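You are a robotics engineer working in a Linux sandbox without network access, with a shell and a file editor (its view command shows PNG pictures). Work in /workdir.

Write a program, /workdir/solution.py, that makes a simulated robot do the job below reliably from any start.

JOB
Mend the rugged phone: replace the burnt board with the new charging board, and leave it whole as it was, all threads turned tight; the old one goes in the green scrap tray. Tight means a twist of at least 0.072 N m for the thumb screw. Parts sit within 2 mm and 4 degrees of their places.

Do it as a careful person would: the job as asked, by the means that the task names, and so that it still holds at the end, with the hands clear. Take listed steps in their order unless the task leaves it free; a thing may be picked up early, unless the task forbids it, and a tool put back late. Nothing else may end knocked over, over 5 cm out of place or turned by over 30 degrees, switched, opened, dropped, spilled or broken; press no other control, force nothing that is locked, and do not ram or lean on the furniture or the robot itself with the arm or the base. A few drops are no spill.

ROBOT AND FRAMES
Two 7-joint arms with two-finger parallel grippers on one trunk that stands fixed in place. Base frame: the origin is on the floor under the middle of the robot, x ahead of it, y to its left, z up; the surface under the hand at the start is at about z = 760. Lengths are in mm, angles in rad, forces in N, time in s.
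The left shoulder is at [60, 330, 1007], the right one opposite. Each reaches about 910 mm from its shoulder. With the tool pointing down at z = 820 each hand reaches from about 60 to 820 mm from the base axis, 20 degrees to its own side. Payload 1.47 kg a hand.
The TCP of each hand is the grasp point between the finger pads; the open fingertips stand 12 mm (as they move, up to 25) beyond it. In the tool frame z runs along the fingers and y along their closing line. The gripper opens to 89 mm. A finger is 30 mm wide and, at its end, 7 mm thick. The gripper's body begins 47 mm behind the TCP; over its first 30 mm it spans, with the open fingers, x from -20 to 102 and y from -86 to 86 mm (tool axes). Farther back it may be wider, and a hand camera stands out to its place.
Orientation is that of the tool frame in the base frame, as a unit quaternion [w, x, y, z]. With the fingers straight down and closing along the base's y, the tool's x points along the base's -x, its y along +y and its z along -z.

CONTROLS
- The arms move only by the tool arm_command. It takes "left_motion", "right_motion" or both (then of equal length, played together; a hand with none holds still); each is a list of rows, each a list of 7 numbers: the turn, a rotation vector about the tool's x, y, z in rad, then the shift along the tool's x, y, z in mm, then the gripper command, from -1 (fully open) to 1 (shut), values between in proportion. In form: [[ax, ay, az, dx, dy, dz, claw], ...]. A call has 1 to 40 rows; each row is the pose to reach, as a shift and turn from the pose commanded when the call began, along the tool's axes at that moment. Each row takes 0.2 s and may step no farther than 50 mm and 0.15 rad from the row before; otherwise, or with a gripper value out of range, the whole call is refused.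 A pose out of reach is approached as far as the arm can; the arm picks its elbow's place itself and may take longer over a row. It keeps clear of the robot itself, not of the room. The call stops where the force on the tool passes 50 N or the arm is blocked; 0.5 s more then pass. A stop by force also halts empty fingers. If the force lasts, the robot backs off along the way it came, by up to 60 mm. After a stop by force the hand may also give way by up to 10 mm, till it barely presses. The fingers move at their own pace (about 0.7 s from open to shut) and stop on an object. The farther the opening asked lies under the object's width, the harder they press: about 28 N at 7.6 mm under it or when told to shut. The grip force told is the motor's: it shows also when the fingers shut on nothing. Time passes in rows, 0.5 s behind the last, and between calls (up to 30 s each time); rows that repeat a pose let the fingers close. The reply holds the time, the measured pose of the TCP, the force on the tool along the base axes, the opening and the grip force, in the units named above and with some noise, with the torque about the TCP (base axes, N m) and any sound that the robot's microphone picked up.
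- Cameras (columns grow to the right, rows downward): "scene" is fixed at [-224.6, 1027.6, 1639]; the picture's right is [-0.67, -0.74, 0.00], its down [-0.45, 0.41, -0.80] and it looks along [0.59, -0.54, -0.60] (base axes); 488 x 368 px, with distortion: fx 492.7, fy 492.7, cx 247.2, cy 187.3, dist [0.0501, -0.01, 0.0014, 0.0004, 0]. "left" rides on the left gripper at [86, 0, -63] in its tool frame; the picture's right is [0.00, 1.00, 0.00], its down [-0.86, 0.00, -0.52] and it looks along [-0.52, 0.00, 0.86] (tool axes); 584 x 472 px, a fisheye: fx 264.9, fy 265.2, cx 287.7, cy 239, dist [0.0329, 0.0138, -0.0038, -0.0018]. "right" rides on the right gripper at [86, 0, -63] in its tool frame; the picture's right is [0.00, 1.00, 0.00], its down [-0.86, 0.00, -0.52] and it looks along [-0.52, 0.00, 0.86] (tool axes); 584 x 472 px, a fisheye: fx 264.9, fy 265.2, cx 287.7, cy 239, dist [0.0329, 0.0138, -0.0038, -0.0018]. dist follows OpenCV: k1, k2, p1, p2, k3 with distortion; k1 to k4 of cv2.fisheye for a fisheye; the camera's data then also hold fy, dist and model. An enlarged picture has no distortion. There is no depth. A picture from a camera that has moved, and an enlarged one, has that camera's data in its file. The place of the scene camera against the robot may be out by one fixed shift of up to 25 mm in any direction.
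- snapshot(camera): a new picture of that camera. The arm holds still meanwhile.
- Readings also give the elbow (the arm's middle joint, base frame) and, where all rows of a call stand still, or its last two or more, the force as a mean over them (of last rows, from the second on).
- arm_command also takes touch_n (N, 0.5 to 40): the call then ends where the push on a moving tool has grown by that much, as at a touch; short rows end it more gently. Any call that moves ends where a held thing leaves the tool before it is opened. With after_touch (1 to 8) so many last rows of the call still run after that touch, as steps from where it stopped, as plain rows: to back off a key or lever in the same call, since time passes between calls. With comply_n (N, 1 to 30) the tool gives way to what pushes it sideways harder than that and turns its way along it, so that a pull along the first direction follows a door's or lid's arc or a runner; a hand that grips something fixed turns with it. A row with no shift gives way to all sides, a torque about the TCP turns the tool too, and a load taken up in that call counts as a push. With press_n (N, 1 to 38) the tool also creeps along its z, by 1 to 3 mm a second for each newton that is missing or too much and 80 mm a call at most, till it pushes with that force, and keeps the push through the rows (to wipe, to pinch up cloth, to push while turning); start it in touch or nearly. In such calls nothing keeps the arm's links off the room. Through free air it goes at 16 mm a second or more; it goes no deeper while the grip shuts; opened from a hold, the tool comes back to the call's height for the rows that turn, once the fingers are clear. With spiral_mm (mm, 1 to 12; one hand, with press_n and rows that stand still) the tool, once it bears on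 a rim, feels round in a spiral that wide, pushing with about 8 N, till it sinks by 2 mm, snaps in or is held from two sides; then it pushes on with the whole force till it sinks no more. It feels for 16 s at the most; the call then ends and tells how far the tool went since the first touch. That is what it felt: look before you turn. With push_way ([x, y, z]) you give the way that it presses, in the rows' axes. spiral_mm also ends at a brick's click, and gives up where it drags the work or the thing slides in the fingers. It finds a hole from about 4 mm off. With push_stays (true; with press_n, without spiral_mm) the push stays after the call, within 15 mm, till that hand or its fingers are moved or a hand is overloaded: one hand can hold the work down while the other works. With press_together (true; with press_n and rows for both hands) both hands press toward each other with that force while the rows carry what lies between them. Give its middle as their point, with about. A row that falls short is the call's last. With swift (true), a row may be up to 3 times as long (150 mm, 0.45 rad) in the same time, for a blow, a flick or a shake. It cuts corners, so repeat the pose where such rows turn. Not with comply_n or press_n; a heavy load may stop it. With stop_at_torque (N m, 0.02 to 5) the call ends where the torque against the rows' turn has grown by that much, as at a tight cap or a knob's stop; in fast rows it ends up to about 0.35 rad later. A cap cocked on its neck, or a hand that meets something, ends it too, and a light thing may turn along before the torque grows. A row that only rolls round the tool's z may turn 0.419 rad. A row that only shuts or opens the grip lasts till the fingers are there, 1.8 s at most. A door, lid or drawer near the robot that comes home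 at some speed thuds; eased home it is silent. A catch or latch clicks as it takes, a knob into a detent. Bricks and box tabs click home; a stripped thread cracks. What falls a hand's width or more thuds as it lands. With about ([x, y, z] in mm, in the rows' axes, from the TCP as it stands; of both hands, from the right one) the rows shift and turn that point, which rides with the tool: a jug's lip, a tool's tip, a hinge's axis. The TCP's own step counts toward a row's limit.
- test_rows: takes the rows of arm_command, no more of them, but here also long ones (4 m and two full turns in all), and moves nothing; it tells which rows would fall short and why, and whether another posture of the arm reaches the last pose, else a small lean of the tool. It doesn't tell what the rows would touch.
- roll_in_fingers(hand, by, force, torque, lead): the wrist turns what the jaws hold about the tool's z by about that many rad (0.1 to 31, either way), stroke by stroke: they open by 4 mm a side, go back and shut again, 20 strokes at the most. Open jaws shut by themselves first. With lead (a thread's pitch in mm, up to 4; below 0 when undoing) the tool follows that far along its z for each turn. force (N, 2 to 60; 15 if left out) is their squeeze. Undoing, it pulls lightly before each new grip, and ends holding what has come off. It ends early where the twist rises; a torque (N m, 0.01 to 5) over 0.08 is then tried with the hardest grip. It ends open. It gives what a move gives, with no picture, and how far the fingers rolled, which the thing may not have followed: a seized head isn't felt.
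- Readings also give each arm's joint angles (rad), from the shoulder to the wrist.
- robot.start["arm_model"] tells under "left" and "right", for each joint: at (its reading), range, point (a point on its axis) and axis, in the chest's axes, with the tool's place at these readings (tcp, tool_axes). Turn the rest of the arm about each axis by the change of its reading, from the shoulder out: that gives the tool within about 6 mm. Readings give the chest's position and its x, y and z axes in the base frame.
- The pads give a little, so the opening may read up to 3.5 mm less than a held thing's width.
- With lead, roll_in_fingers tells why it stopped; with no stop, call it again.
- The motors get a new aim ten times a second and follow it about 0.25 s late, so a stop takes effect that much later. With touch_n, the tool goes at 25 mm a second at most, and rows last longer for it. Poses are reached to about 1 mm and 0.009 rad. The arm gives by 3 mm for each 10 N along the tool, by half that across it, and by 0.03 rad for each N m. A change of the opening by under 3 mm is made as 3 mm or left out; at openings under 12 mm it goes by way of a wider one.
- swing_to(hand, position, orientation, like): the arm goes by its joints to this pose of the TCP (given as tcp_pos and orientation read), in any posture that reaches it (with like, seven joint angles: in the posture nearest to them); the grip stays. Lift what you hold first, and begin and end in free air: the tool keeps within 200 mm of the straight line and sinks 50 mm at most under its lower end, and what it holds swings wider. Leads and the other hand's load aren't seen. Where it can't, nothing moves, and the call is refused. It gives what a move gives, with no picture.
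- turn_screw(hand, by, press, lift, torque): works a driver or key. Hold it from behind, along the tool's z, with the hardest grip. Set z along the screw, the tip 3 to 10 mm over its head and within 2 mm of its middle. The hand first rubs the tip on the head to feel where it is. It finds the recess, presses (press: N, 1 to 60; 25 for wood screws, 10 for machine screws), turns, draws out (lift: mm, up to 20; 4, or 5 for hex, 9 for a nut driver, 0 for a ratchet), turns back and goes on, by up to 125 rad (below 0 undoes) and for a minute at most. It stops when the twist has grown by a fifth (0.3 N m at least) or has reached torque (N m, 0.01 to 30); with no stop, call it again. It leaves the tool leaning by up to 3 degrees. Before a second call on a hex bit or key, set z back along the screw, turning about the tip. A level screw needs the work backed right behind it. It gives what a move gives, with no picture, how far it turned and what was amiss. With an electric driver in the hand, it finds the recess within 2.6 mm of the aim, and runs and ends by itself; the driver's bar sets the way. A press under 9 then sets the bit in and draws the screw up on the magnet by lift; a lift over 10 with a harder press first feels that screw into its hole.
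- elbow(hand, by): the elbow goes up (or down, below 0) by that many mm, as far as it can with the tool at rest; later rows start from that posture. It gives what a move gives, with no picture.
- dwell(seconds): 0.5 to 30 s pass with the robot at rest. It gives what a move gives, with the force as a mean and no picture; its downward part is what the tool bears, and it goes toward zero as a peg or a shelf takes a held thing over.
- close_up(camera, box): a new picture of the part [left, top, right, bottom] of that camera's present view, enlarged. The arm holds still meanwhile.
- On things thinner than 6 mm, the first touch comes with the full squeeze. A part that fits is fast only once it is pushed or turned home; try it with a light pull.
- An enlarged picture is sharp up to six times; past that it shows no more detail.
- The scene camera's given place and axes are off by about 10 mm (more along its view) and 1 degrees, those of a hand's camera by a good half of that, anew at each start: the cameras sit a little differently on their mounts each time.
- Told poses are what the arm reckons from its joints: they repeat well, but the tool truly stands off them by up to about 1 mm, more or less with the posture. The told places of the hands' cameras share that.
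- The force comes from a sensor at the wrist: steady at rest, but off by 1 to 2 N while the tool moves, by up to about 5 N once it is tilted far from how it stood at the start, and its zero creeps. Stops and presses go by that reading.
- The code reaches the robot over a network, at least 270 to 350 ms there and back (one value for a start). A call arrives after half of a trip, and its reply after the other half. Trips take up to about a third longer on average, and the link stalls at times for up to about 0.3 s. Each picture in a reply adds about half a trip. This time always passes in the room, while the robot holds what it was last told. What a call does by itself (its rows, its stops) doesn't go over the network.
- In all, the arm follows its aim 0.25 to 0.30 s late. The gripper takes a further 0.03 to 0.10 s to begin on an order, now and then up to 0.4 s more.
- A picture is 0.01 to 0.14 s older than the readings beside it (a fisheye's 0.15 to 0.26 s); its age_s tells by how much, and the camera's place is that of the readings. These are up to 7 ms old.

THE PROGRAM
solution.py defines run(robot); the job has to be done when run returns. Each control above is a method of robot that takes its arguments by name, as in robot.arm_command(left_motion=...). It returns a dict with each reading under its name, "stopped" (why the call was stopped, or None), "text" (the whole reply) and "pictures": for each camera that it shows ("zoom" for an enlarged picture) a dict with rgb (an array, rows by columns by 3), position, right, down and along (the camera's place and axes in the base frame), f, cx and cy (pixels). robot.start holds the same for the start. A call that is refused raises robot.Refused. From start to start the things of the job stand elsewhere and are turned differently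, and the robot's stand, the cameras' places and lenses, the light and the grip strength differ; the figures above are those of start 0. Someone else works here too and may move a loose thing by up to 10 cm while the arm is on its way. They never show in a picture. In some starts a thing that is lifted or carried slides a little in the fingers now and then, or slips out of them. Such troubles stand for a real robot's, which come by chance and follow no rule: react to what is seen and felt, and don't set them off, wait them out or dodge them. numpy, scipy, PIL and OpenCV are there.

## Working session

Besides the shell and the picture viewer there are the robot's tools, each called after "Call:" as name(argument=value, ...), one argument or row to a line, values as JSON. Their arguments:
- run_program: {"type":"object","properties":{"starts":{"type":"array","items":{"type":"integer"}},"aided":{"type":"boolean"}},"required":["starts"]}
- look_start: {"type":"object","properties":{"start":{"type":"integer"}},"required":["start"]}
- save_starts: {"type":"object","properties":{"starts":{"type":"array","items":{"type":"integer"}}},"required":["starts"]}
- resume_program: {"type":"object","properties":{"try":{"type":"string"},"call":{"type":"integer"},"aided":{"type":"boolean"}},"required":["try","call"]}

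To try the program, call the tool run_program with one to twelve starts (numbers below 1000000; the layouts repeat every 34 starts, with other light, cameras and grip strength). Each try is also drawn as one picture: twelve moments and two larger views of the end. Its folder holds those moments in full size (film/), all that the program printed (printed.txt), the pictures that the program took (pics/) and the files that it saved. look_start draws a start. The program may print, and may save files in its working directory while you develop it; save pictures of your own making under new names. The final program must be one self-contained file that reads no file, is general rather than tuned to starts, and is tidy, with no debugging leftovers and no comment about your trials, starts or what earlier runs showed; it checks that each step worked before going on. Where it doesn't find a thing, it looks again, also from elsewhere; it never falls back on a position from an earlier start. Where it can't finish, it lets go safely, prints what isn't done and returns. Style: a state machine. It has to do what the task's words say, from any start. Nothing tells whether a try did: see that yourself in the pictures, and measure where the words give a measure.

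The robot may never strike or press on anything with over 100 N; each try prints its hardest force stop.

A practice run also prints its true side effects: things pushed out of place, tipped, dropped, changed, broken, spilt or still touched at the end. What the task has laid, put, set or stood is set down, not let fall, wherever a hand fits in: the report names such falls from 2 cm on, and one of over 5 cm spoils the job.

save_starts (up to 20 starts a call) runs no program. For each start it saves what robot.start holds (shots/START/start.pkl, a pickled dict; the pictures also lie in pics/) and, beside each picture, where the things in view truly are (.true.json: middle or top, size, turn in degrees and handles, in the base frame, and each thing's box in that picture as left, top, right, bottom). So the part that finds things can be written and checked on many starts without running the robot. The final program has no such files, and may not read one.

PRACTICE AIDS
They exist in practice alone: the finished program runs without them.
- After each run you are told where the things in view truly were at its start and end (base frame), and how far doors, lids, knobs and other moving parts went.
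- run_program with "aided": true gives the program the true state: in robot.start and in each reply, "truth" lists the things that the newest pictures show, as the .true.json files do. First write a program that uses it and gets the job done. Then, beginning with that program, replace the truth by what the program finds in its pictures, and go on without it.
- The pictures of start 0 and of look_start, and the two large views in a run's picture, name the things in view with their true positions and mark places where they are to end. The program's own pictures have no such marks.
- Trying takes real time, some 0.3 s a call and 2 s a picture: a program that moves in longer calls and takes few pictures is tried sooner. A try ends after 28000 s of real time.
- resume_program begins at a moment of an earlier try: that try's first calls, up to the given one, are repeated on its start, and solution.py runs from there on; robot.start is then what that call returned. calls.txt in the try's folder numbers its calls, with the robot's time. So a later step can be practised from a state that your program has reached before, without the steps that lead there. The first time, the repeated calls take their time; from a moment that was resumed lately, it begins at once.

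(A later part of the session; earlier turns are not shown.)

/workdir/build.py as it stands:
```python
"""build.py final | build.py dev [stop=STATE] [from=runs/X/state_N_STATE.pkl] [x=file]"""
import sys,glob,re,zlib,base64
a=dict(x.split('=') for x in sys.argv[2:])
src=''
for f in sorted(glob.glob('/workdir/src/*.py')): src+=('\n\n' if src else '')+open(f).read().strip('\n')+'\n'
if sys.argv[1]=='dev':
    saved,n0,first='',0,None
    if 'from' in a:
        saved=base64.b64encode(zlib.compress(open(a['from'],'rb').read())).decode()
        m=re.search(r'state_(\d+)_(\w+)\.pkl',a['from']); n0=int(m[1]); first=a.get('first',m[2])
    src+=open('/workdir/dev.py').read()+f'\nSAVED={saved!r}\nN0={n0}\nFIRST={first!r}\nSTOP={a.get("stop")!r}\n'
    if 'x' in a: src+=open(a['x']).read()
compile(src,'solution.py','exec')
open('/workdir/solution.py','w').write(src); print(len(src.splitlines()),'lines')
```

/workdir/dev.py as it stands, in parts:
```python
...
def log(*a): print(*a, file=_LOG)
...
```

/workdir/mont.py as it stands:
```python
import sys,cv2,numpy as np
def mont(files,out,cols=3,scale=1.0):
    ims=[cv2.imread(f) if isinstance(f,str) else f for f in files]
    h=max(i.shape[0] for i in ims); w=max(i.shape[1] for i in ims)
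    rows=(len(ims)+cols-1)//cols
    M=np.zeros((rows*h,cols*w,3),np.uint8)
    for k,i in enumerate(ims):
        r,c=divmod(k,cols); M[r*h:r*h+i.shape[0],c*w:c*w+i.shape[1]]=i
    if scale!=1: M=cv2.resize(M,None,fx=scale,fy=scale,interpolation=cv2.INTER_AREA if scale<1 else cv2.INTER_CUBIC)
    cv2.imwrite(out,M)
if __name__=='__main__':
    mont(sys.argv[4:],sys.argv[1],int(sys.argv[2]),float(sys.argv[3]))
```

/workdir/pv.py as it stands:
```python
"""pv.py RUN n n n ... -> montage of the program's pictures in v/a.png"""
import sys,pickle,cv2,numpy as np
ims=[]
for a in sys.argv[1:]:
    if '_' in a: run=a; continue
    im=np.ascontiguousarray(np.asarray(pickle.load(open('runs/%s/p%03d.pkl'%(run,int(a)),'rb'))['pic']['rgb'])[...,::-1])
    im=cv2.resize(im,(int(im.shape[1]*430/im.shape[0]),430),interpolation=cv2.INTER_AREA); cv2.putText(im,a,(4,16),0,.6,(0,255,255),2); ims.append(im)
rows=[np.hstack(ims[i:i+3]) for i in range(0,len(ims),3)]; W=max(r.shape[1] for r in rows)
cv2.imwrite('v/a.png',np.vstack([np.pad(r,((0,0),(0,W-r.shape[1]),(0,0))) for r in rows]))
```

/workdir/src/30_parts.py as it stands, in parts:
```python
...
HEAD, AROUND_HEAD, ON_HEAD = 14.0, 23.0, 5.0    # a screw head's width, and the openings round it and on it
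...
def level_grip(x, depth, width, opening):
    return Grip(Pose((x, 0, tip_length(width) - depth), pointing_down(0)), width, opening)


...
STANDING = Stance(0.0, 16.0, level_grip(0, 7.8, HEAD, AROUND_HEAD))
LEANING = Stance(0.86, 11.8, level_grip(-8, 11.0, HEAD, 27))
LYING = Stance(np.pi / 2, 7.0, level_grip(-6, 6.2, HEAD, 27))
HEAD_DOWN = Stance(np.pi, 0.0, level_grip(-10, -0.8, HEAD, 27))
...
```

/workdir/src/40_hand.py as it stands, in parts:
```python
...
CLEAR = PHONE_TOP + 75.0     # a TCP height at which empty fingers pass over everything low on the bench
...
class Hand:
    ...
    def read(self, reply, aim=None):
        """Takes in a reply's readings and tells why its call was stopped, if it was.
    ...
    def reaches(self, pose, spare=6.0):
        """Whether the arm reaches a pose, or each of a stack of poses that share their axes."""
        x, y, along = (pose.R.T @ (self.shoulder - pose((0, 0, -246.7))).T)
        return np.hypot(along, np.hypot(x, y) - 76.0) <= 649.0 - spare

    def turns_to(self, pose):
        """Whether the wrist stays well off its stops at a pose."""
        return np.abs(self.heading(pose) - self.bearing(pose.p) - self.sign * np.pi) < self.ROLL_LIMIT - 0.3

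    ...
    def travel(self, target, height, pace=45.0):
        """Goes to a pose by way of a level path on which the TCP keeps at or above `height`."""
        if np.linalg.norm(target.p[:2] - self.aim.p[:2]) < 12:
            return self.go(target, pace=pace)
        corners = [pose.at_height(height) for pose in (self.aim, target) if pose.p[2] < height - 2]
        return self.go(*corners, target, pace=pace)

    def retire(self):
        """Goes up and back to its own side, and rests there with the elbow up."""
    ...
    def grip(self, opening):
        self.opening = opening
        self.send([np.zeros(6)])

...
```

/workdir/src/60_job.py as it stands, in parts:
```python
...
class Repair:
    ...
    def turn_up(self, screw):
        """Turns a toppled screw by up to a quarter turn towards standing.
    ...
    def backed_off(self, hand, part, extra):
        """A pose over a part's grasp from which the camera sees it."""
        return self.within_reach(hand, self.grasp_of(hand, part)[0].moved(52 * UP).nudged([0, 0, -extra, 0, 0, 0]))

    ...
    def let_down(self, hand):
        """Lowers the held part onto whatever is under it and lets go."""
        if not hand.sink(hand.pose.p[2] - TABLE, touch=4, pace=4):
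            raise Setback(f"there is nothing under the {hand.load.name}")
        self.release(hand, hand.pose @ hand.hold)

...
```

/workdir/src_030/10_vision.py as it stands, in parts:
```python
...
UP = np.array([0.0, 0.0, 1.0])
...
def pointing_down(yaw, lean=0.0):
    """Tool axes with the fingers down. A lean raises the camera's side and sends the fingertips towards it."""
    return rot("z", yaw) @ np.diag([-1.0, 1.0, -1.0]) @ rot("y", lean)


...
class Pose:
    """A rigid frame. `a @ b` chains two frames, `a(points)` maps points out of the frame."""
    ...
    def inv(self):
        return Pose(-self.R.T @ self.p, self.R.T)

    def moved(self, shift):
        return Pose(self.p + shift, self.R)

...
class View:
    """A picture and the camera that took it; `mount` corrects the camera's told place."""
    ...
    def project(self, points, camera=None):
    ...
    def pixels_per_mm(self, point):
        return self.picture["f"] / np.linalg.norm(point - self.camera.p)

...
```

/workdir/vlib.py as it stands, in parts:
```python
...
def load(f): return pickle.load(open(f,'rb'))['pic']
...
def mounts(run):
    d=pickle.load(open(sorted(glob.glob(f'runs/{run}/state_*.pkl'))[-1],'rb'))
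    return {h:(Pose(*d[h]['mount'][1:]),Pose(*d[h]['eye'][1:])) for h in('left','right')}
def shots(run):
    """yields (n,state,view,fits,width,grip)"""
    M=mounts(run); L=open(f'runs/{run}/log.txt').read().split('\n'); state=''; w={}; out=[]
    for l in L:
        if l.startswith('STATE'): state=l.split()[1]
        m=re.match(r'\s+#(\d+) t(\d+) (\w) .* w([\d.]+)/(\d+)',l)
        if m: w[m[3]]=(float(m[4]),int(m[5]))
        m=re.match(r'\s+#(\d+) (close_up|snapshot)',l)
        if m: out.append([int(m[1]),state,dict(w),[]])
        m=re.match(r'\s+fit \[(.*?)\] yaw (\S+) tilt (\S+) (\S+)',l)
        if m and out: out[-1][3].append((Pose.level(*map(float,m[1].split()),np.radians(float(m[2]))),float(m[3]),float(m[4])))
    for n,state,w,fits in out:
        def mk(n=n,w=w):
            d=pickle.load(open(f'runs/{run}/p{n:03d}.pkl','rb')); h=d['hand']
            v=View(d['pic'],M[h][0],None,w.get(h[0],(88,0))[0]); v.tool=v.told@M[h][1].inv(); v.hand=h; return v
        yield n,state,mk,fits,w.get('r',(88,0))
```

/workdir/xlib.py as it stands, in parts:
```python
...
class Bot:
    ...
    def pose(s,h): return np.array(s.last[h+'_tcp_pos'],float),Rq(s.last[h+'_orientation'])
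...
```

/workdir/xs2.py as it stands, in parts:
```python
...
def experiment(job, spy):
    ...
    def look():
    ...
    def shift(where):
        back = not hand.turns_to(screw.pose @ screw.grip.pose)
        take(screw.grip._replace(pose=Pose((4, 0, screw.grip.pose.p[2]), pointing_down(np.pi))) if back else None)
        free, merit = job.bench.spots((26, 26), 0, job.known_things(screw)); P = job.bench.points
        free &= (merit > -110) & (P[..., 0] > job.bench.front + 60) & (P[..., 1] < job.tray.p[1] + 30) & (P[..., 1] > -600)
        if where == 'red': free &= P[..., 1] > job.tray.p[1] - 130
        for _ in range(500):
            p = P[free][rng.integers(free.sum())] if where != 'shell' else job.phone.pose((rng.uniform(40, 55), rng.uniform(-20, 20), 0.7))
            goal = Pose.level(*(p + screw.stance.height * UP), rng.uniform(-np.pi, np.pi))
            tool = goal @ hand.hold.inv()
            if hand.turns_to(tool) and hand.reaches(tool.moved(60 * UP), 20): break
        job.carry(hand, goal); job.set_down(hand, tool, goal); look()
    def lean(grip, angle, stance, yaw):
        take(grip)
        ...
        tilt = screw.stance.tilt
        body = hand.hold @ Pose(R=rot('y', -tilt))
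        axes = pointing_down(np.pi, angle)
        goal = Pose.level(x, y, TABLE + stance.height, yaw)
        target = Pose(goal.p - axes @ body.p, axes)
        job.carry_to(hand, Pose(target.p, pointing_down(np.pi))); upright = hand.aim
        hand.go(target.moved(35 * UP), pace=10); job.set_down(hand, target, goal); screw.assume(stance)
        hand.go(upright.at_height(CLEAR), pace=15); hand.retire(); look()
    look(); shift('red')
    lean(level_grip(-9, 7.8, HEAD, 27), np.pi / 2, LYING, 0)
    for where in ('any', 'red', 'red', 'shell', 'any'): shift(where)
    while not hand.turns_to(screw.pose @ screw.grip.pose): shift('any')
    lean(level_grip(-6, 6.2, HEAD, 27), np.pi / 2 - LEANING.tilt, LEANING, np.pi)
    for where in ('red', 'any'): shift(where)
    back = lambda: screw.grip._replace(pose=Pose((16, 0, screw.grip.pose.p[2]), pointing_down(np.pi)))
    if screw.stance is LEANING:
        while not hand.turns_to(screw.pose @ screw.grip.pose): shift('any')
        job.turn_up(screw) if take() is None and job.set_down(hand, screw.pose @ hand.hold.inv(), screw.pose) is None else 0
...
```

```bash
cd /workdir; tail -30 runs/032_start118/log.txt | cut -c1-260; tail -5 runs/032_start118/printed.txt; python3 pv.py 032_start107 67 116 137 158 164 032_start109 204
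```

```text
      TRUE thumb screw [711.0, -199.0, 797.0] -47.0 0
  #75 close_up [157, 29, 428, 300]
      TRUE thumb screw [579.0, -219.0, 768.0] 140.0 0
      TRUE thumb screw [711.0, -199.0, 797.0] -47.0 0
LABEL {"n": 75, "tilt": 0.0, "p": [579.3101069744192, -218.0, 776.0], "yaw": -0.7853981633974484, "back": 110, "around": [535.3615160890595, -218.5903664552019, 776.0]}
   SCREW {"name": "thumb screw", "centre": [579.0, -219.0, 768.0], "size": [14.0, 14.0, 16.0], "yaw": 140.0, "tilt": 0, "foot_top_z": [760.0, 776.0]} [ 579.31 -218.    768.  ]
  #77 t193 r 21r[  0.     0.    -2.84  14.29 -32.33  81.09   0.48]  -> [570.4, -218.3, 874.0] F[-0.3, 0.0, 0.2] Mz 0.01 w22.9/0 j7 -1.42  
      TRUE thumb screw [579.0, -219.0, 768.0] 140.0 0
      TRUE thumb screw [711.0, -199.0, 797.0] -47.0 0
  #78 t195 r 6r[ 0.   -0.   -0.68 -0.99  8.35 28.81  0.48]  -> [579.0, -218.6, 845.3] F[0.2, 0.2, 0.4] Mz 0.02 w22.9/0 j7 -2.06  
      TRUE thumb screw [579.0, -219.0, 768.0] 140.0 0
      TRUE thumb screw [711.0, -199.0, 797.0] -47.0 0
  #79 t197 r 1r[-0.    0.    0.   -0.12 -0.08 15.92  0.48]  -> [578.6, -219.1, 829.9] F[0.1, 0.3, 0.2] Mz 0.01 w22.9/0 j7 -2.05  
      TRUE thumb screw [579.0, -219.0, 768.0] 140.0 0
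      TRUE thumb screw [711.0, -199.0, 797.0] -47.0 0
  #80 t199 r 4r[ 0.    0.   -0.   -0.03  0.05 31.07  0.48] {'touch_n': 6} -> [578.8, -218.5, 797.7] F[-0.3, -0.1, 0.3] Mz 0.01 w22.9/0 j7 -2.03  
      TRUE thumb screw [579.0, -219.0, 768.0] 140.0 0
      TRUE thumb screw [711.0, -199.0, 797.0] -47.0 0
  #81 t200 r 4r[0.   0.   0.   0.   0.   5.   0.48] {'touch_n': 4} -> [579.1, -218.3, 793.7] F[0.3, 0.2, 0.4] Mz 0.02 w22.9/0 j7 -2.03  
      TRUE thumb screw [579.0, -219.0, 768.0] 140.0 0
      TRUE thumb screw [711.0, -199.0, 797.0] -47.0 0
  #82 t202 r 1r[0.   0.   0.   0.   0.   0.   0.95]  -> [579.1, -218.2, 793.8] F[-0.12, 0.02, 0.55] Mz 0.01 w14.5/28 j7 -2.03  
      TRUE thumb screw [579.0, -219.0, 768.0] 141.0 0
      TRUE thumb screw [711.0, -199.0, 797.0] -47.0 0
  #83 t204 r 5r[  0.     0.     0.    -0.01   0.   -12.     0.95]  -> [578.8, -219.1, 805.4] F[0.0, 0.0, 0.1] Mz 0.01 w14.5/28 j7 -2.03  
      TRUE thumb screw [579.0, -219.0, 779.0] 141.0 0
      TRUE thumb screw [711.0, -199.0, 797.0] -47.0 0
  #84 t207 r 12r[  0.    -0.     0.54  51.95 272.5  -45.33   0.95]  -> [710.2, -24.8, 850.7] F[-0.4, -0.1, 0.0] Mz 0.01 w14.5/28 j7 -1.44  
      JOINTS [0.412, 1.269, 0.148, 0.374, -0.145, 1.503, -1.435] [326.9, -204.9, 1043.8]
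      TRUE thumb screw [710.0, -25.0, 824.0] 115.0 0
    return self.go(*corners, target, pace=pace)
           ~~~~~~~^^^^^^^^^^^^^^^^^^^^^^^^^^^^^
  File "solution.py", line 680, in go
    raise Setback(f"the {self.side} hand did not get there ({stopped})")
<run_path>.Setback: the right hand did not get there (it fell short)
```

View /workdir/v/a.png

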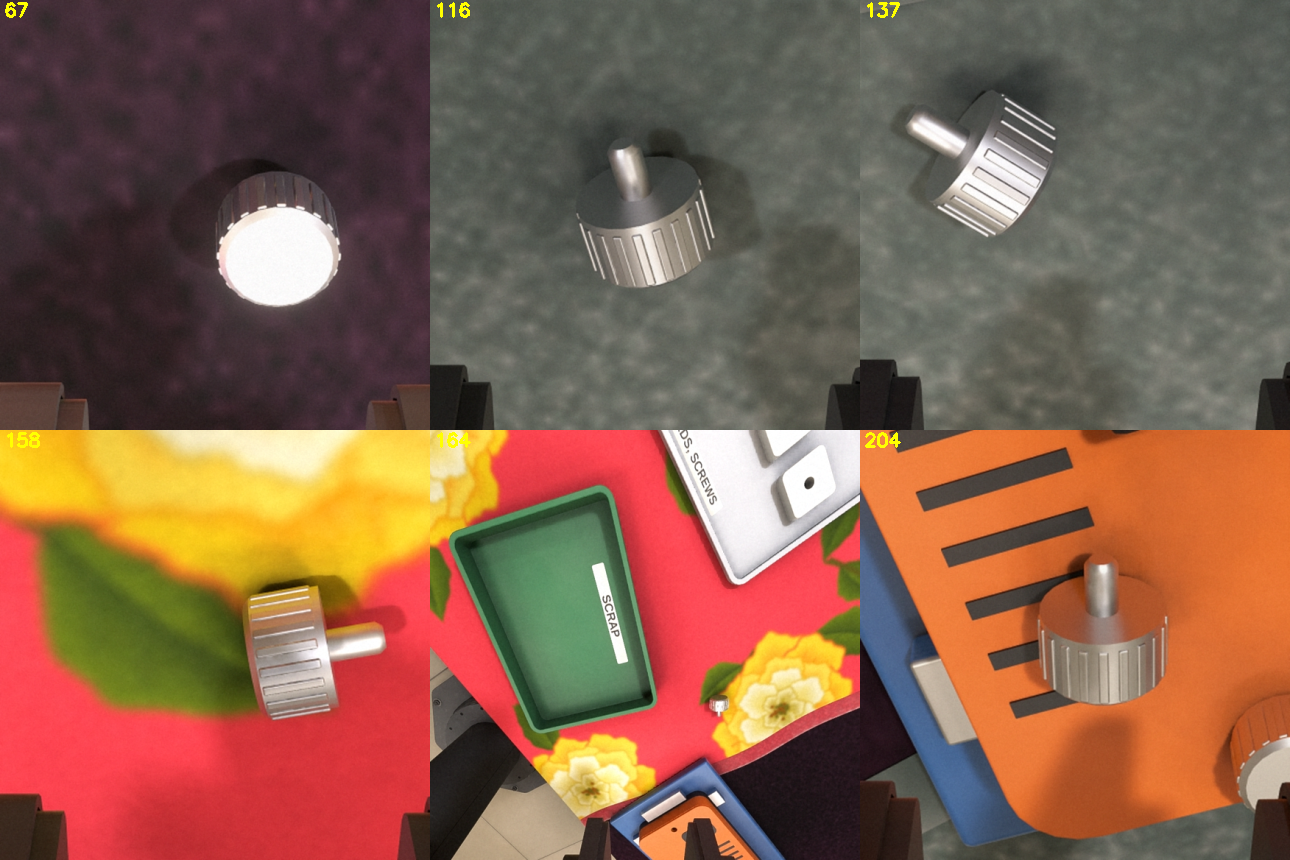

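```bash
cd /workdir; python3 - <<'E'
s=open('xs2.py').read()
a=s.index("    look(); shift('red')\n")
s=s[:a]+'''    def safe(f, *a):
        try: f(*a)
        except Setback as e:
            log('XFAIL', e)
            if hand.load: job.let_down(hand)
            hand.retire()
    def turnable(pose=None):
        for _ in range(4):
            if hand.turns_to(screw.pose @ (pose or screw.grip.pose)): return
            safe(shift, 'any')
    look()
    safe(lean, level_grip(-9, 7.8, HEAD, 27), LEANING.tilt, LEANING, 0)
    if screw.stance is LEANING:
        for where in ('red', 'any'): safe(shift, where)
        turnable()
        def up():
            hand.opening = screw.grip.opening; hand.travel(job.backed_off(hand, screw, 0), CLEAR - 15); job.turn_up(screw); look()
        safe(up)
    if screw.stance is STANDING: safe(lean, level_grip(-9, 7.8, HEAD, 27), np.pi / 2, LYING, 0)
    back = lambda: screw.grip._replace(pose=Pose((16, 0, screw.grip.pose.p[2]), pointing_down(np.pi)))
    turnable(back().pose)
    safe(lean, back(), np.pi / 2, HEAD_DOWN, np.pi)
    for where in ('red', 'any', 'red'): safe(shift, where)
    hand.retire()
'''
s=s.replace("            if hand.turns_to(tool) and hand.reaches(tool.moved(60 * UP), 20): break\n","            if hand.turns_to(tool) and hand.reaches(tool.moved(60 * UP), 20): break\n        else: goal = screw.pose; tool = goal @ hand.hold.inv()\n")
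open('xs3.py','w').write(s)
E
python3 build.py dev x=xs3.py
```

```text
1904 lines
```

Call:
run_program(
  starts=[108,111,113,120],
  aided=true,
)

```text
start 108: the program ran to its end; ended at 621 s after 280 calls; force stops 0; side effects: none; picture: runs/033_start108/film.png
truly, at the start (base frame, mm): phone holder middle [560.0, -133.0, 769.0], turned -94.0 degrees; rugged phone middle [560.0, -133.0, 783.0], turned -94.0 degrees; charging board middle [727.0, 110.0, 774.0], turned -87.0 degrees; back shell middle [560.0, -133.0, 794.0], turned -94.0 degrees; thumb screw middle [565.0, -56.0, 797.0], turned -94.0 degrees; thumb screw middle [555.0, -210.0, 797.0], turned -94.0 degrees; green scrap tray top [557.0, 141.0, 764.0], turned -109.0 degrees; scrap tray middle [557.0, 141.0, 772.0], turned -109.0 degrees; red cloth middle [609.0, -468.0, 786.0], its own corners [[618.0, -389.0, 762.0], [630.0, -473.0, 775.0], [559.0, -537.0, 760.0], [539.0, -571.0, 812.0]], 22% lying open; screw dish middle [715.0, -325.0, 767.0], turned -90.0 degrees; rugged phone leaflet middle [620.0, 478.0, 893.0], turned -99.0 degrees; spare part tray middle [723.0, 75.0, 767.0], turned -87.0 degrees
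truly, at the end (base frame, mm): phone holder middle [560.0, -133.0, 769.0], turned -94.0 degrees; rugged phone middle [560.0, -133.0, 783.0], turned -94.0 degrees; charging board middle [727.0, 110.0, 774.0], turned -87.0 degrees; back shell middle [560.0, -133.0, 794.0], turned -94.0 degrees; thumb screw middle [464.0, -420.0, 767.0], turned 91.0 degrees; thumb screw middle [556.0, -210.0, 797.0], turned -94.0 degrees; green scrap tray top [557.0, 141.0, 764.0], turned -109.0 degrees; rugged phone leaflet middle [620.0, 478.0, 893.0], turned -99.0 degrees; red cloth middle [609.0, -468.0, 786.0], its own corners [[618.0, -389.0, 762.0], [630.0, -473.0, 775.0], [559.0, -537.0, 760.0], [539.0, -571.0, 812.0]], 22% lying open; scrap tray middle [557.0, 141.0, 772.0], turned -109.0 degrees
truly, parts that move: charger switch turns from -12 (shut) to 12 (open) degrees: -12 at the start, -12 to -12 on the way, -12 at the end; warming plate switch turns from -12 (shut) to 12 (open) degrees: -12 at the start, -12 to -12 on the way, -12 at the end; temperature dial turns from 0 (shut) to 120 (open) degrees: 0 at the start, 0 to 0 on the way, 0 at the end; battery clip turns from 0 (shut) to 100 (open) degrees: -0 at the start, -0 to -0 on the way, -0 at the end; wallet flap turns from 178 (shut) to 0 (open) degrees: 0 at the start, 0 to 0 on the way, 0 at the end

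start 111: the program ran to its end; ended at 555 s after 246 calls; force stops 0; side effects: none; picture: runs/033_start111/film.png
truly, at the start (base frame, mm): phone holder middle [521.0, -103.0, 769.0], turned -69.0 degrees; rugged phone middle [521.0, -103.0, 783.0], turned -69.0 degrees; charging board middle [731.0, 262.0, 774.0], turned -93.0 degrees; back shell middle [521.0, -103.0, 794.0], turned -69.0 degrees; thumb screw middle [494.0, -31.0, 797.0], turned -69.0 degrees; thumb screw middle [548.0, -175.0, 797.0], turned -69.0 degrees; green scrap tray top [566.0, 217.0, 764.0], turned 86.0 degrees; scrap tray middle [566.0, 217.0, 772.0], turned 86.0 degrees
truly, at the end (base frame, mm): phone holder middle [521.0, -103.0, 769.0], turned -69.0 degrees; rugged phone middle [521.0, -103.0, 783.0], turned -69.0 degrees; charging board middle [731.0, 262.0, 774.0], turned -93.0 degrees; back shell middle [521.0, -103.0, 794.0], turned -69.0 degrees; thumb screw middle [479.0, -182.0, 767.0], turned 104.0 degrees; thumb screw middle [549.0, -175.0, 797.0], turned -69.0 degrees; green scrap tray top [566.0, 217.0, 764.0], turned 86.0 degrees; red cloth middle [609.0, -368.0, 786.0], its own corners [[618.0, -289.0, 762.0], [630.0, -373.0, 775.0], [559.0, -437.0, 760.0], [539.0, -471.0, 812.0]], 22% lying open; rugged phone leaflet middle [620.0, 568.0, 893.0], turned -77.0 degrees; scrap tray middle [566.0, 217.0, 772.0], turned 86.0 degrees
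truly, parts that move: charger switch turns from -12 (shut) to 12 (open) degrees: -12 at the start, -12 to -12 on the way, -12 at the end; battery clip turns from 0 (shut) to 100 (open) degrees: -0 at the start, -0 to -0 on the way, -0 at the end; warming plate switch turns from -12 (shut) to 12 (open) degrees: -12 at the start, -12 to -12 on the way, -12 at the end; temperature dial turns from 0 (shut) to 120 (open) degrees: 0 at the start, 0 to 0 on the way, 0 at the end; wallet flap turns from 178 (shut) to 0 (open) degrees: 0 at the start, 0 to 0 on the way, 0 at the end; tweezer leg turns from 0 (shut) to 3 (open) degrees: -0 at the start, -0 to -0 on the way, -0 at the end

start 113: the program crashed; ended at 553 s after 266 calls; force stops 0; side effects: none; picture: runs/033_start113/film.png
truly, at the start (base frame, mm): phone holder middle [702.0, -93.0, 769.0], turned -52.0 degrees; rugged phone middle [702.0, -93.0, 783.0], turned -52.0 degrees; charging board middle [871.0, 185.0, 774.0], turned -89.0 degrees; back shell middle [702.0, -93.0, 794.0], turned -52.0 degrees; thumb screw middle [654.0, -32.0, 797.0], turned -52.0 degrees; thumb screw middle [749.0, -153.0, 797.0], turned -52.0 degrees; green scrap tray top [680.0, 139.0, 764.0], turned -89.0 degrees; scrap tray middle [680.0, 139.0, 772.0], turned -89.0 degrees
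truly, at the end (base frame, mm): 
truly, parts that move: charger switch turns from -12 (shut) to 12 (open) degrees: -12 at the start, -12 to -12 on the way, -12 at the end; warming plate switch turns from -12 (shut) to 12 (open) degrees: -12 at the start, -12 to -12 on the way, -12 at the end; temperature dial turns from 0 (shut) to 120 (open) degrees: 0 at the start, 0 to 0 on the way, 0 at the end; wallet flap turns from 178 (shut) to 0 (open) degrees: 0 at the start, 0 to 0 on the way, 0 at the end; battery clip turns from 0 (shut) to 100 (open) degrees: -0 at the start, -0 to -0 on the way, -0 at the end
Traceback (most recent call last):
  File "solution.py", line 1816, in run
    if 'experiment' in globals(): return experiment(job, spy)
                                         ~~~~~~~~~~^^^^^^^^^^
  File "solution.py", line 1903, in experiment
    for where in ('red', 'any', 'red'): safe(shift, where)
                                        ~~~~^^^^^^^^^^^^^^
  File "solution.py", line 1882, in safe
    try: f(*a)
         ~^^^^
  File "solution.py", line 1869, in shift
    job.carry(hand, goal); job.set_down(hand, tool, goal); look()
                                                           ~~~~^^
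  File "solution.py", line 1845, in look
    t = min(truths(spy), key=lambda x: np.linalg.norm(np.array(x['centre'][:2]) - screw.pose.p[:2]))
ValueError: min() iterable argument is empty

start 120: the program ran to its end; ended at 598 s after 287 calls; force stops 0; side effects: none; picture: runs/033_start120/film.png
truly, at the start (base frame, mm): phone holder middle [614.0, -145.0, 769.0], turned -81.0 degrees; rugged phone middle [614.0, -145.0, 783.0], turned -81.0 degrees; charging board middle [762.0, 131.0, 774.0], turned -82.0 degrees; back shell middle [614.0, -145.0, 794.0], turned -81.0 degrees; thumb screw middle [602.0, -69.0, 797.0], turned -81.0 degrees; thumb screw middle [626.0, -222.0, 797.0], turned -81.0 degrees; green scrap tray top [580.0, 96.0, 764.0], turned -97.0 degrees; scrap tray middle [580.0, 96.0, 772.0], turned -97.0 degrees; spare part tray middle [761.0, 96.0, 767.0], turned -82.0 degrees; rugged phone leaflet middle [678.0, 433.0, 893.0], turned -81.0 degrees
truly, at the end (base frame, mm): phone holder middle [614.0, -145.0, 769.0], turned -81.0 degrees; rugged phone middle [614.0, -145.0, 783.0], turned -81.0 degrees; charging board middle [762.0, 131.0, 774.0], turned -82.0 degrees; back shell middle [614.0, -145.0, 794.0], turned -81.0 degrees; thumb screw middle [661.0, 14.0, 768.0], turned 160.0 degrees; thumb screw middle [626.0, -221.0, 797.0], turned -81.0 degrees; green scrap tray top [580.0, 96.0, 764.0], turned -97.0 degrees; rugged phone leaflet middle [678.0, 433.0, 893.0], turned -81.0 degrees; red cloth middle [659.0, -469.0, 786.0], its own corners [[667.0, -390.0, 762.0], [680.0, -473.0, 775.0], [609.0, -537.0, 760.0], [589.0, -571.0, 812.0]], 22% lying open
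truly, parts that move: charger switch turns from -12 (shut) to 12 (open) degrees: -12 at the start, -12 to -12 on the way, -12 at the end; warming plate switch turns from -12 (shut) to 12 (open) degrees: -12 at the start, -12 to -12 on the way, -12 at the end; temperature dial turns from 0 (shut) to 120 (open) degrees: 0 at the start, 0 to 0 on the way, 0 at the end; battery clip turns from 0 (shut) to 100 (open) degrees: -0 at the start, -0 to -0 on the way, -0 at the end; wallet flap turns from 178 (shut) to 0 (open) degrees: 0 at the start, 0 to 0 on the way, 0 at the end; tweezer leg turns from 0 (shut) to 3 (open) degrees: -0 at the start, -0 to -0 on the way, -0 at the end
```

```bash
cd /workdir; for r in runs/033_*; do echo $r; grep -h "LABEL\|SCREW\|XFAIL" $r/log.txt | python3 -c "
import sys,json
ns=[]
for l in sys.stdin:
    if l.startswith('LABEL'):
        d=json.loads(l[6:]); ns.append(d['n']); last=d
    elif 'SCREW' in l:
        t=json.loads(l[l.index('{'):l.index('}')+1]); print(ns,'meant %.0f'%(last['tilt']*57.3),'yaw %.0f'%(last['yaw']*57.3),t['centre'],t['yaw'],t['tilt'],l[l.index('}')+1:].strip()); ns=[]
    else: print(l.strip())
"; done
```

```text
runs/033_start108
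[67, 71, 74] meant 0 yaw -23 [628.0, 54.0, 768.0] 106.0 0 [628.32  54.   768.  ]
[94, 97, 101] meant 49 yaw 0 [466.0, -350.0, 766.0] -64.0 49 [ 466.38 -350.    766.58]
[116, 119, 122] meant 49 yaw -37 [629.0, 42.0, 766.0] -101.0 49 [629.13  42.31 766.58]
[138, 141, 144] meant 49 yaw -60 [499.0, -428.0, 766.0] -124.0 49 [ 499.35 -427.25  766.58]
[165, 168, 171] meant 0 yaw 180 [461.0, -422.0, 768.0] 123.0 0 [ 460.32 -422.    768.  ]
XFAIL there is no level footing for the upper thumb screw
XFAIL the fingers missed the upper thumb screw
XFAIL the fingers missed the upper thumb screw
XFAIL the fingers missed the upper thumb screw
XFAIL the fingers missed the upper thumb screw
XFAIL the fingers missed the upper thumb screw
XFAIL the fingers missed the upper thumb screw
XFAIL the fingers missed the upper thumb screw
XFAIL the fingers missed the upper thumb screw
runs/033_start111
[67, 71, 75] meant 0 yaw -23 [617.0, -18.0, 768.0] 157.0 0 [616.77 -18.   768.  ]
[96, 99, 102] meant 49 yaw 0 [467.0, -299.0, 766.0] -10.0 49 [ 466.83 -298.    766.58]
[117, 120, 123] meant 49 yaw 29 [602.0, 113.0, 766.0] 14.0 49 [602.07 112.95 766.58]
[139, 143, 146] meant 49 yaw -71 [579.0, 88.0, 766.0] -87.0 49 [578.7   88.25 766.58]
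[166, 170, 173] meant 0 yaw 180 [462.0, -298.0, 768.0] 170.0 0 [ 460.77 -298.    768.  ]
XFAIL there is no level footing for the upper thumb screw
XFAIL the right hand did not get there (it fell short)
XFAIL the right hand did not get there (it fell short)
XFAIL the right hand did not get there (it fell short)
XFAIL the right hand did not get there (it fell short)
XFAIL the fingers met something beside the upper thumb screw
XFAIL the right hand did not get there (it fell short)
XFAIL the fingers missed the upper thumb screw
XFAIL the fingers missed the upper thumb screw
runs/033_start113
[70, 73, 76] meant 0 yaw -45 [630.0, -183.0, 768.0] 134.0 0 [ 629.29 -182.    768.  ]
[96, 99, 102] meant 49 yaw 0 [616.0, -194.0, 766.0] -9.0 49 [ 615.35 -194.    766.58]
[117, 120, 124] meant 49 yaw 0 [615.0, -195.0, 766.0] -15.0 49 [ 616.   -194.    766.58]
[139, 142, 145] meant 49 yaw 76 [680.0, -432.0, 766.0] 61.0 49 [ 678.8  -432.13  766.58]
[165, 168, 171] meant 0 yaw 180 [610.0, -437.0, 768.0] 174.0 0 [ 609.29 -438.    768.  ]
[191, 194, 198] meant 90 yaw 0 [617.0, -438.0, 767.0] 90.0 90 [ 617.29 -438.    767.  ]
[216, 219, 222] meant 180 yaw 180 [610.0, -438.0, 768.0] 10.0 180 [ 609.29 -438.    768.  ]
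[237, 240, 243] meant 180 yaw 180 [610.0, -438.0, 768.0] 10.0 180 [ 610. -438.  768.]
runs/033_start120
[68, 71, 74] meant 0 yaw -45 [590.0, -322.0, 768.0] 100.0 0 [ 590.09 -322.    768.  ]
[93, 96, 99] meant 49 yaw 0 [516.0, -350.0, 766.0] -46.0 49 [ 516.15 -350.    766.58]
[114, 118, 122] meant 49 yaw 132 [690.0, -30.0, 766.0] 86.0 49 [690.06 -29.47 766.58]
[138, 141, 144] meant 49 yaw -89 [542.0, -572.0, 766.0] -135.0 49 [ 542.2  -572.06  766.58]
[163, 166, 169] meant 0 yaw 180 [510.0, -566.0, 768.0] 144.0 0 [ 510.09 -566.    768.  ]
[188, 191, 194] meant 90 yaw 0 [518.0, -566.0, 767.0] 90.0 90 [ 518.09 -566.    767.  ]
[212, 215, 218] meant 180 yaw 180 [510.0, -566.0, 768.0] 36.0 180 [ 510.09 -566.    768.  ]
[234, 237, 240] meant 180 yaw -12 [664.0, 14.0, 768.0] -156.0 180 [662.09  14.   768.  ]
[256, 259, 262] meant 180 yaw 118 [528.0, -479.0, 768.0] -26.0 180 [ 526.09 -478.    768.  ]
[278, 281, 284] meant 180 yaw -54 [661.0, 14.0, 768.0] 160.0 180 [662.09  14.   768.  ]
```

```bash
cd /workdir; for s in 108 111; do grep -B22 -m1 "XFAIL" runs/033_start$s/log.txt | grep -v "TRUE thumb screw \[5[45]" | cut -c1-250; echo; done; grep -A30 -m1 "XFAIL" runs/033_start111/log.txt | grep -v TRUE | cut -c1-250
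```

```text
  #168 close_up [245, 204, 330, 289]
LABEL {"n": 168, "tilt": 0.0, "p": [460.32168433292225, -422.0, 776.0], "yaw": 3.141592653589793, "back": 0, "around": [466.61546212009745, -417.6070766960703, 776.0]}
  #169 t358 r 4r[   0.     -0.     -0.06   32.93   -6.83 -109.95    0.48]  -> [495.6, -401.8, 955.2] F[0.5, -0.3, -0.1] Mz -0.01 w23.5/0 j7 -0.35  
  #170 t359 r 2r[0.   0.   0.   0.   0.   0.   0.48]  -> [496.0, -401.9, 955.2] F[0.29, 0.0, -0.21] Mz -0.02 w23.3/0 j7 -0.35  
  #171 close_up [153, 27, 424, 298]
LABEL {"n": 171, "tilt": 0.0, "p": [460.32168433292225, -422.0, 776.0], "yaw": 3.141592653589793, "back": 110, "around": [496.34199145740365, -402.20875657039994, 776.0]}
   SCREW {"name": "thumb screw", "centre": [461.0, -422.0, 768.0], "size": [14.0, 14.0, 16.0], "yaw": 123.0, "tilt": 0, "foot_top_z": [760.0, 776.0]} [ 460.32 -422.    768.  ]
  #173 t362 r 4r[ -0.    -0.     0.33 -31.24  10.51 109.89   0.39]  -> [470.8, -422.3, 846.0] F[0.4, 0.3, 0.3] Mz -0.01 w27.1/0 j7 -0.30  
  #174 t363 r 1r[ 0.    0.    0.   -0.13 -0.05 16.08  0.39]  -> [469.7, -422.4, 829.4] F[0.6, 0.2, 0.1] Mz -0.01 w27.1/0 j7 -0.39  
  #175 t365 r 4r[-0.    0.    0.    0.06 -0.07 30.98  0.39] {'touch_n': 6} -> [470.0, -422.3, 798.2] F[0.2, -0.1, -0.1] Mz -0.01 w27.1/0 j7 -0.53  
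  #176 t366 r 4r[0.   0.   0.   0.   0.   5.   0.39] {'touch_n': 4} -> [470.1, -422.6, 793.4] F[0.5, 0.0, 0.2] Mz 0.00 w27.1/0 j7 -0.55  
  #177 t368 r 1r[0.   0.   0.   0.   0.   0.   0.95]  -> [470.2, -422.5, 793.5] F[0.54, 0.1, 0.22] Mz -0.01 w13.9/28 j7 -0.55  
  #178 t370 r 5r[  0.     0.     0.    -0.01  -0.   -12.     0.95]  -> [469.8, -422.1, 805.2] F[-0.2, -0.2, -0.5] Mz -0.01 w13.9/28 j7 -0.50  
      TRUE thumb screw [461.0, -422.0, 780.0] 123.0 0
  #179 t371 r 3r[  0.     0.     0.   -27.25  -0.23 -45.08   0.95]  -> [442.9, -421.8, 850.8] F[-0.3, 0.1, -0.2] Mz -0.01 w13.9/28 j7 -0.04  
      TRUE thumb screw [434.0, -422.0, 825.0] 123.0 0
  #180 t375 r 12r[ 0.    1.57 -0.   -0.    0.02 39.4   0.95]  -> [442.9, -421.2, 818.3] F[0.1, 0.0, -0.2] Mz -0.03 w13.9/28 j7 0.71  
      TRUE thumb screw [465.0, -421.0, 802.0] 100.0 74
  #181 t376 r 5r[  0.     0.29   0.   -32.77   0.73   9.56   0.95] {'touch_n': 4} -> [442.8, -421.4, 818.1] F[0.2, 0.0, 0.0] Mz -0.03 w13.9/28 j7 0.71  
      TRUE thumb screw [465.0, -422.0, 802.0] 100.0 74
  #182 t377 r 3r[  0.     0.     0.    38.37   0.13 -11.31   0.95]  -> [443.4, -421.4, 858.5] F[-0.2, 0.1, -0.2] Mz -0.04 w13.9/28 j7 0.70  
      TRUE thumb screw [466.0, -422.0, 842.0] 100.0 74
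XFAIL there is no level footing for the upper thumb screw

      JOINTS [-0.654, -0.419, 0.635, 2.402, 0.276, 1.1, -2.372] [15.0, -256.2, 1292.1]
  #172 t377 r 2r[0.   0.   0.   0.   0.   0.   0.48]  -> [426.3, -313.1, 955.5] F[0.38, -0.2, 0.15] Mz 0.00 w23.6/0 j7 -2.37  
  #173 close_up [153, 31, 421, 299]
LABEL {"n": 173, "tilt": 0.0, "p": [460.7689082097021, -298.0, 776.0], "yaw": 3.141592653589793, "back": 110, "around": [427.2203876611527, -312.879824977989, 776.0]}
   SCREW {"name": "thumb screw", "centre": [462.0, -298.0, 768.0], "size": [14.0, 14.0, 16.0], "yaw": 170.0, "tilt": 0, "foot_top_z": [760.0, 776.0]} [ 460.77 -298.    768.  ]
  #175 t382 r 17r[ -0.    -0.     2.18 -13.2   44.5  110.09   0.39]  -> [470.7, -297.8, 845.8] F[0.6, -0.2, 0.2] Mz 0.01 w27.5/0 j7 -0.10  
      JOINTS [-1.522, -0.159, 1.599, 2.416, 0.239, 0.742, -0.105] [110.0, -280.1, 1296.1]
  #176 t384 r 1r[-0.    0.    0.    0.07  0.04 16.05  0.39]  -> [470.7, -298.6, 829.7] F[0.5, -0.2, 0.8] Mz -0.01 w27.5/0 j7 -0.15  
  #177 t386 r 4r[-0.    0.    0.    0.08 -0.09 31.03  0.39] {'touch_n': 6} -> [471.2, -297.4, 798.5] F[0.3, 0.0, 0.6] Mz 0.00 w27.5/0 j7 -0.28  
  #178 t387 r 4r[0.   0.   0.   0.   0.   5.   0.39] {'touch_n': 4} -> [471.1, -297.5, 793.1] F[0.6, -0.2, 0.5] Mz 0.00 w27.5/0 j7 -0.29  
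  #179 t389 r 1r[0.   0.   0.   0.   0.   0.   0.95]  -> [471.1, -297.4, 793.2] F[0.61, -0.12, 0.52] Mz 0.00 w14.5/28 j7 -0.29  
      TRUE thumb screw [462.0, -297.0, 768.0] 170.0 2
  #180 t391 r 5r[  0.     0.     0.    -0.02  -0.01 -12.     0.95]  -> [471.0, -297.2, 805.6] F[0.6, -0.1, 0.2] Mz 0.00 w14.5/28 j7 -0.25  
      TRUE thumb screw [462.0, -297.0, 781.0] 170.0 2
  #181 t392 r 3r[ -0.     0.     0.   -27.61   0.26 -44.74   0.95]  -> [443.3, -297.4, 849.8] F[0.4, 0.1, 0.1] Mz 0.00 w14.5/28 j7 -0.19  
      TRUE thumb screw [434.0, -297.0, 825.0] 170.0 2
  #182 t397 r 12r[ 0.    1.57 -0.    0.01  0.1  39.13  0.95]  -> [443.9, -297.8, 811.5] F[3.7, 0.8, 5.2] Mz -0.10 w13.9/28 j7 1.26  
      TRUE thumb screw [469.0, -298.0, 802.0] 89.0 90
  #183 t399 r 4r[ -0.    -0.     0.   -27.08   0.03  -0.07   0.95] {'touch_n': 4} -> [443.7, -298.3, 790.9] F[3.4, 0.5, 5.0] Mz -0.06 w13.9/28 j7 1.47  
      TRUE thumb screw [469.0, -298.0, 781.0] 89.0 90
  #184 t400 r 3r[ 0.    0.    0.   40.   -0.06 -0.    0.95]  -> [442.9, -298.1, 830.1] F[3.6, 0.6, 4.9] Mz -0.08 w13.9/28 j7 1.54  
      TRUE thumb screw [468.0, -298.0, 821.0] 89.0 90
XFAIL there is no level footing for the upper thumb screw

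XFAIL there is no level footing for the upper thumb screw
  #185 t404 r 18r[  0.     0.     0.   -70.1    0.1    0.     0.95] {'touch_n': 4} -> [443.8, -298.1, 790.3] F[3.6, 0.7, 4.8] Mz -0.10 w13.9/28 j7 1.47  
  #186 t405 r 1r[0.   0.   0.   0.   0.   0.   0.39]  -> [443.8, -298.1, 790.4] F[3.51, 0.69, 5.06] Mz -0.11 w27.2/0 j7 1.47  
  #187 t407 r 4r[ 0.    0.    0.   52.   -0.07  0.02  0.39]  -> [443.5, -298.1, 842.3] F[3.5, 0.9, 4.9] Mz -0.13 w27.2/0 j7 1.56  
  #188 t408 r 1r[ 0.    0.    0.   27.7  -0.04  0.01  0.39]  -> [443.7, -298.6, 869.7] F[3.5, 0.9, 5.0] Mz -0.11 w27.2/0 j7 1.61  
  #189 t410 r 21r[   1.02   -1.02   -0.67  164.96   75.23 -107.71   -1.  ]  -> [415.0, -298.3, 935.6] F[3.6, 0.9, 5.1] Mz -0.11 w88.7/0 j7 1.44  
      JOINTS [1.525, 1.445, -0.962, 3.129, 0.607, -1.606, 1.438] [116.0, -38.0, 1014.1]
  #190 t416 r swing_to {'hand': 'right', 'position': [320.0, -400.0, 1040.0], 'orientation': [0.0, 0.7071067811865475, 0.7071067811865477, 0.0], 'like': [-0.26, -0.75, 0.0, 2.45, 0.0, 1.44, -1.83]} -> [320.1, -400.2, 1040.1] F[0.5, -0.2, 0.2] Mz 0.00
  #191 t422 r 21r[ -1.02   1.17   1.17  93.57 113.32 168.42   0.48]  -> [433.4, -306.5, 871.7] F[3.6, 0.8, 4.2] Mz -0.04 w22.8/0 j7 -3.06  
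      JOINTS [-0.342, -0.157, 0.337, 3.129, 2.985, 1.288, -3.065] [68.9, -315.1, 1304.0]
  #192 t423 r 3r[ -0.14   0.14   0.01 -36.03  -7.28  16.72   0.48]  -> [433.3, -306.3, 871.6] F[3.6, 1.0, 4.2] Mz -0.06 w22.8/0 j7 -3.06  
XFAIL the right hand did not get there (it fell short)
  #193 t424 r 21r[   0.93   -1.03   -0.81  149.99   61.41 -130.21   -1.  ]  -> [427.5, -306.0, 891.8] F[3.8, 0.9, 4.1] Mz -0.06 w88.7/0 j7 -3.06  
      JOINTS [-0.098, -0.321, 0.101, 3.161, 2.997, 1.154, -3.063] [18.0, -321.1, 1301.0]
  #194 t428 r swing_to {'hand': 'right', 'position': [320.0, -400.0, 1040.0], 'orientation': [0.0, 0.7071067811865475, 0.7071067811865477, 0.0], 'like': [-0.26, -0.75, 0.0, 2.45, 0.0, 1.44, -1.83]} -> [320.0, -400.3, 1040.2] F[0.8, -0.5, 0.3] Mz 0.00
  #195 t433 r 21r[ -1.01   1.17   1.16  93.9  112.3  169.12   0.48]  -> [432.4, -305.8, 870.3] F[3.4, 1.0, 4.1] Mz -0.06 w23.6/0 j7 -3.06  
      JOINTS [-0.34, -0.161, 0.333, 3.131, 2.976, 1.283, -3.058] [67.9, -315.0, 1303.8]
  #196 t435 r 3r[ -0.14   0.14   0.01 -36.04  -7.3   16.72   0.48]  -> [432.5, -305.8, 870.4] F[3.4, 1.0, 4.3] Mz -0.06 w23.6/0 j7 -3.07  
XFAIL the right hand did not get there (it fell short)
  #197 t436 r 21r[   0.93   -1.03   -0.8   150.24   62.48 -130.54   -1.  ]  -> [426.3, -306.0, 890.6] F[3.5, 0.8, 4.3] Mz -0.03 w88.7/0 j7 -3.06  
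      JOINTS [-0.103, -0.332, 0.106, 3.161, 2.988, 1.133, -3.058] [15.0, -320.0, 1300.9]
  #198 t440 r swing_to {'hand': 'right', 'position': [320.0, -400.0, 1040.0], 'orientation': [0.0, 0.7071067811865475, 0.7071067811865477, 0.0], 'like': [-0.26, -0.75, 0.0, 2.45, 0.0, 1.44, -1.83]} -> [320.1, -400.5, 1040.2] F[0.8, -0.3, 0.1] Mz 0.00
  #199 t446 r 21r[ -1.02   1.17   1.16  93.05 112.71 169.36   0.48]  -> [432.4, -307.7, 870.1] F[3.4, 0.9, 4.2] Mz -0.06 w22.8/0 j7 -3.06  
      JOINTS [-0.389, -0.157, 0.391, 3.131, 2.993, 1.292, -3.056] [70.0, -312.0, 1303.9]
  #200 t447 r 3r[ -0.14   0.14   0.01 -36.04  -7.32  16.7    0.48]  -> [432.5, -307.2, 870.3] F[3.6, 0.9, 4.0] Mz -0.04 w22.8/0 j7 -3.06  
XFAIL the right hand did not get there (it fell short)
  #201 t448 r 21r[   0.92   -1.02   -0.81  149.64   60.48 -131.64   -1.  ]  -> [427.0, -306.9, 890.8] F[3.5, 1.1, 4.0] Mz -0.07 w88.7/0 j7 -3.06  
      JOINTS [-0.103, -0.328, 0.099, 3.159, 2.983, 1.134, -3.065] [16.0, -320.0, 1301.1]
  #202 t452 r swing_to {'hand': 'right', 'position': [320.0, -400.0, 1040.0], 'orientation': [0.0, 0.7071067811865475, 0.7071067811865477, 0.0], 'like': [-0.26, -0.75, 0.0, 2.45, 0.0, 1.44, -1.83]} -> [320.0, -400.3, 1040.2] F[0.5, 0.0, 0.2] Mz -0.01
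```

```bash
cd /workdir; cat > slib.py <<'E'
from vlib import *
import json
def labelled():
    out=[]
    for run in sorted(glob.glob('runs/03[23]_*')):
        run=run[5:]; M=mounts(run); pend=[]
        for l in open(f'runs/{run}/log.txt'):
            if l.startswith('LABEL'): pend.append(json.loads(l[6:]))
            elif 'SCREW {' in l:
                t=json.loads(l[l.index('{'):l.index('}')+1])
                for d in pend:
                    p=pickle.load(open(f'runs/{run}/p{d["n"]:03d}.pkl','rb'))
                    v=View(p['pic'],M['right'][0],None,27 if d['tilt'] else 23); v.tool=v.told@M['right'][1].inv()
                    out.append(dict(d,run=run,view=v,centre=np.array(t['centre']),ttilt=np.radians(t['tilt'])))
                pend=[]
    return out
def bgr(v): return np.ascontiguousarray(np.clip(v.rgb,0,255).astype(np.uint8)[...,::-1])
E
cat > t50.py <<'E'
from slib import *
L=[d for d in labelled() if not d['back']]
print(len(L), Counter(round(d['ttilt'],1) for d in L))
ims=[]
for d in [d for d in L if d['ttilt']>.5 and abs(d['ttilt']-1.57)>.1][::1]:
    v=d['view']; c=v.project(d['centre'])[0]; s=v.pixels_per_mm(d['centre'])*15
    im=cv2.getRectSubPix(bgr(v),(int(2*s),int(2*s)),tuple(map(float,c))); ims.append(cv2.resize(im,(200,200),interpolation=cv2.INTER_AREA))
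mont(ims,'v/a.png',7)
E
python3 t50.py
```

```text
96 Counter({np.float64(0.0): 30, np.float64(1.6): 30, np.float64(0.9): 24, np.float64(3.1): 12})
```

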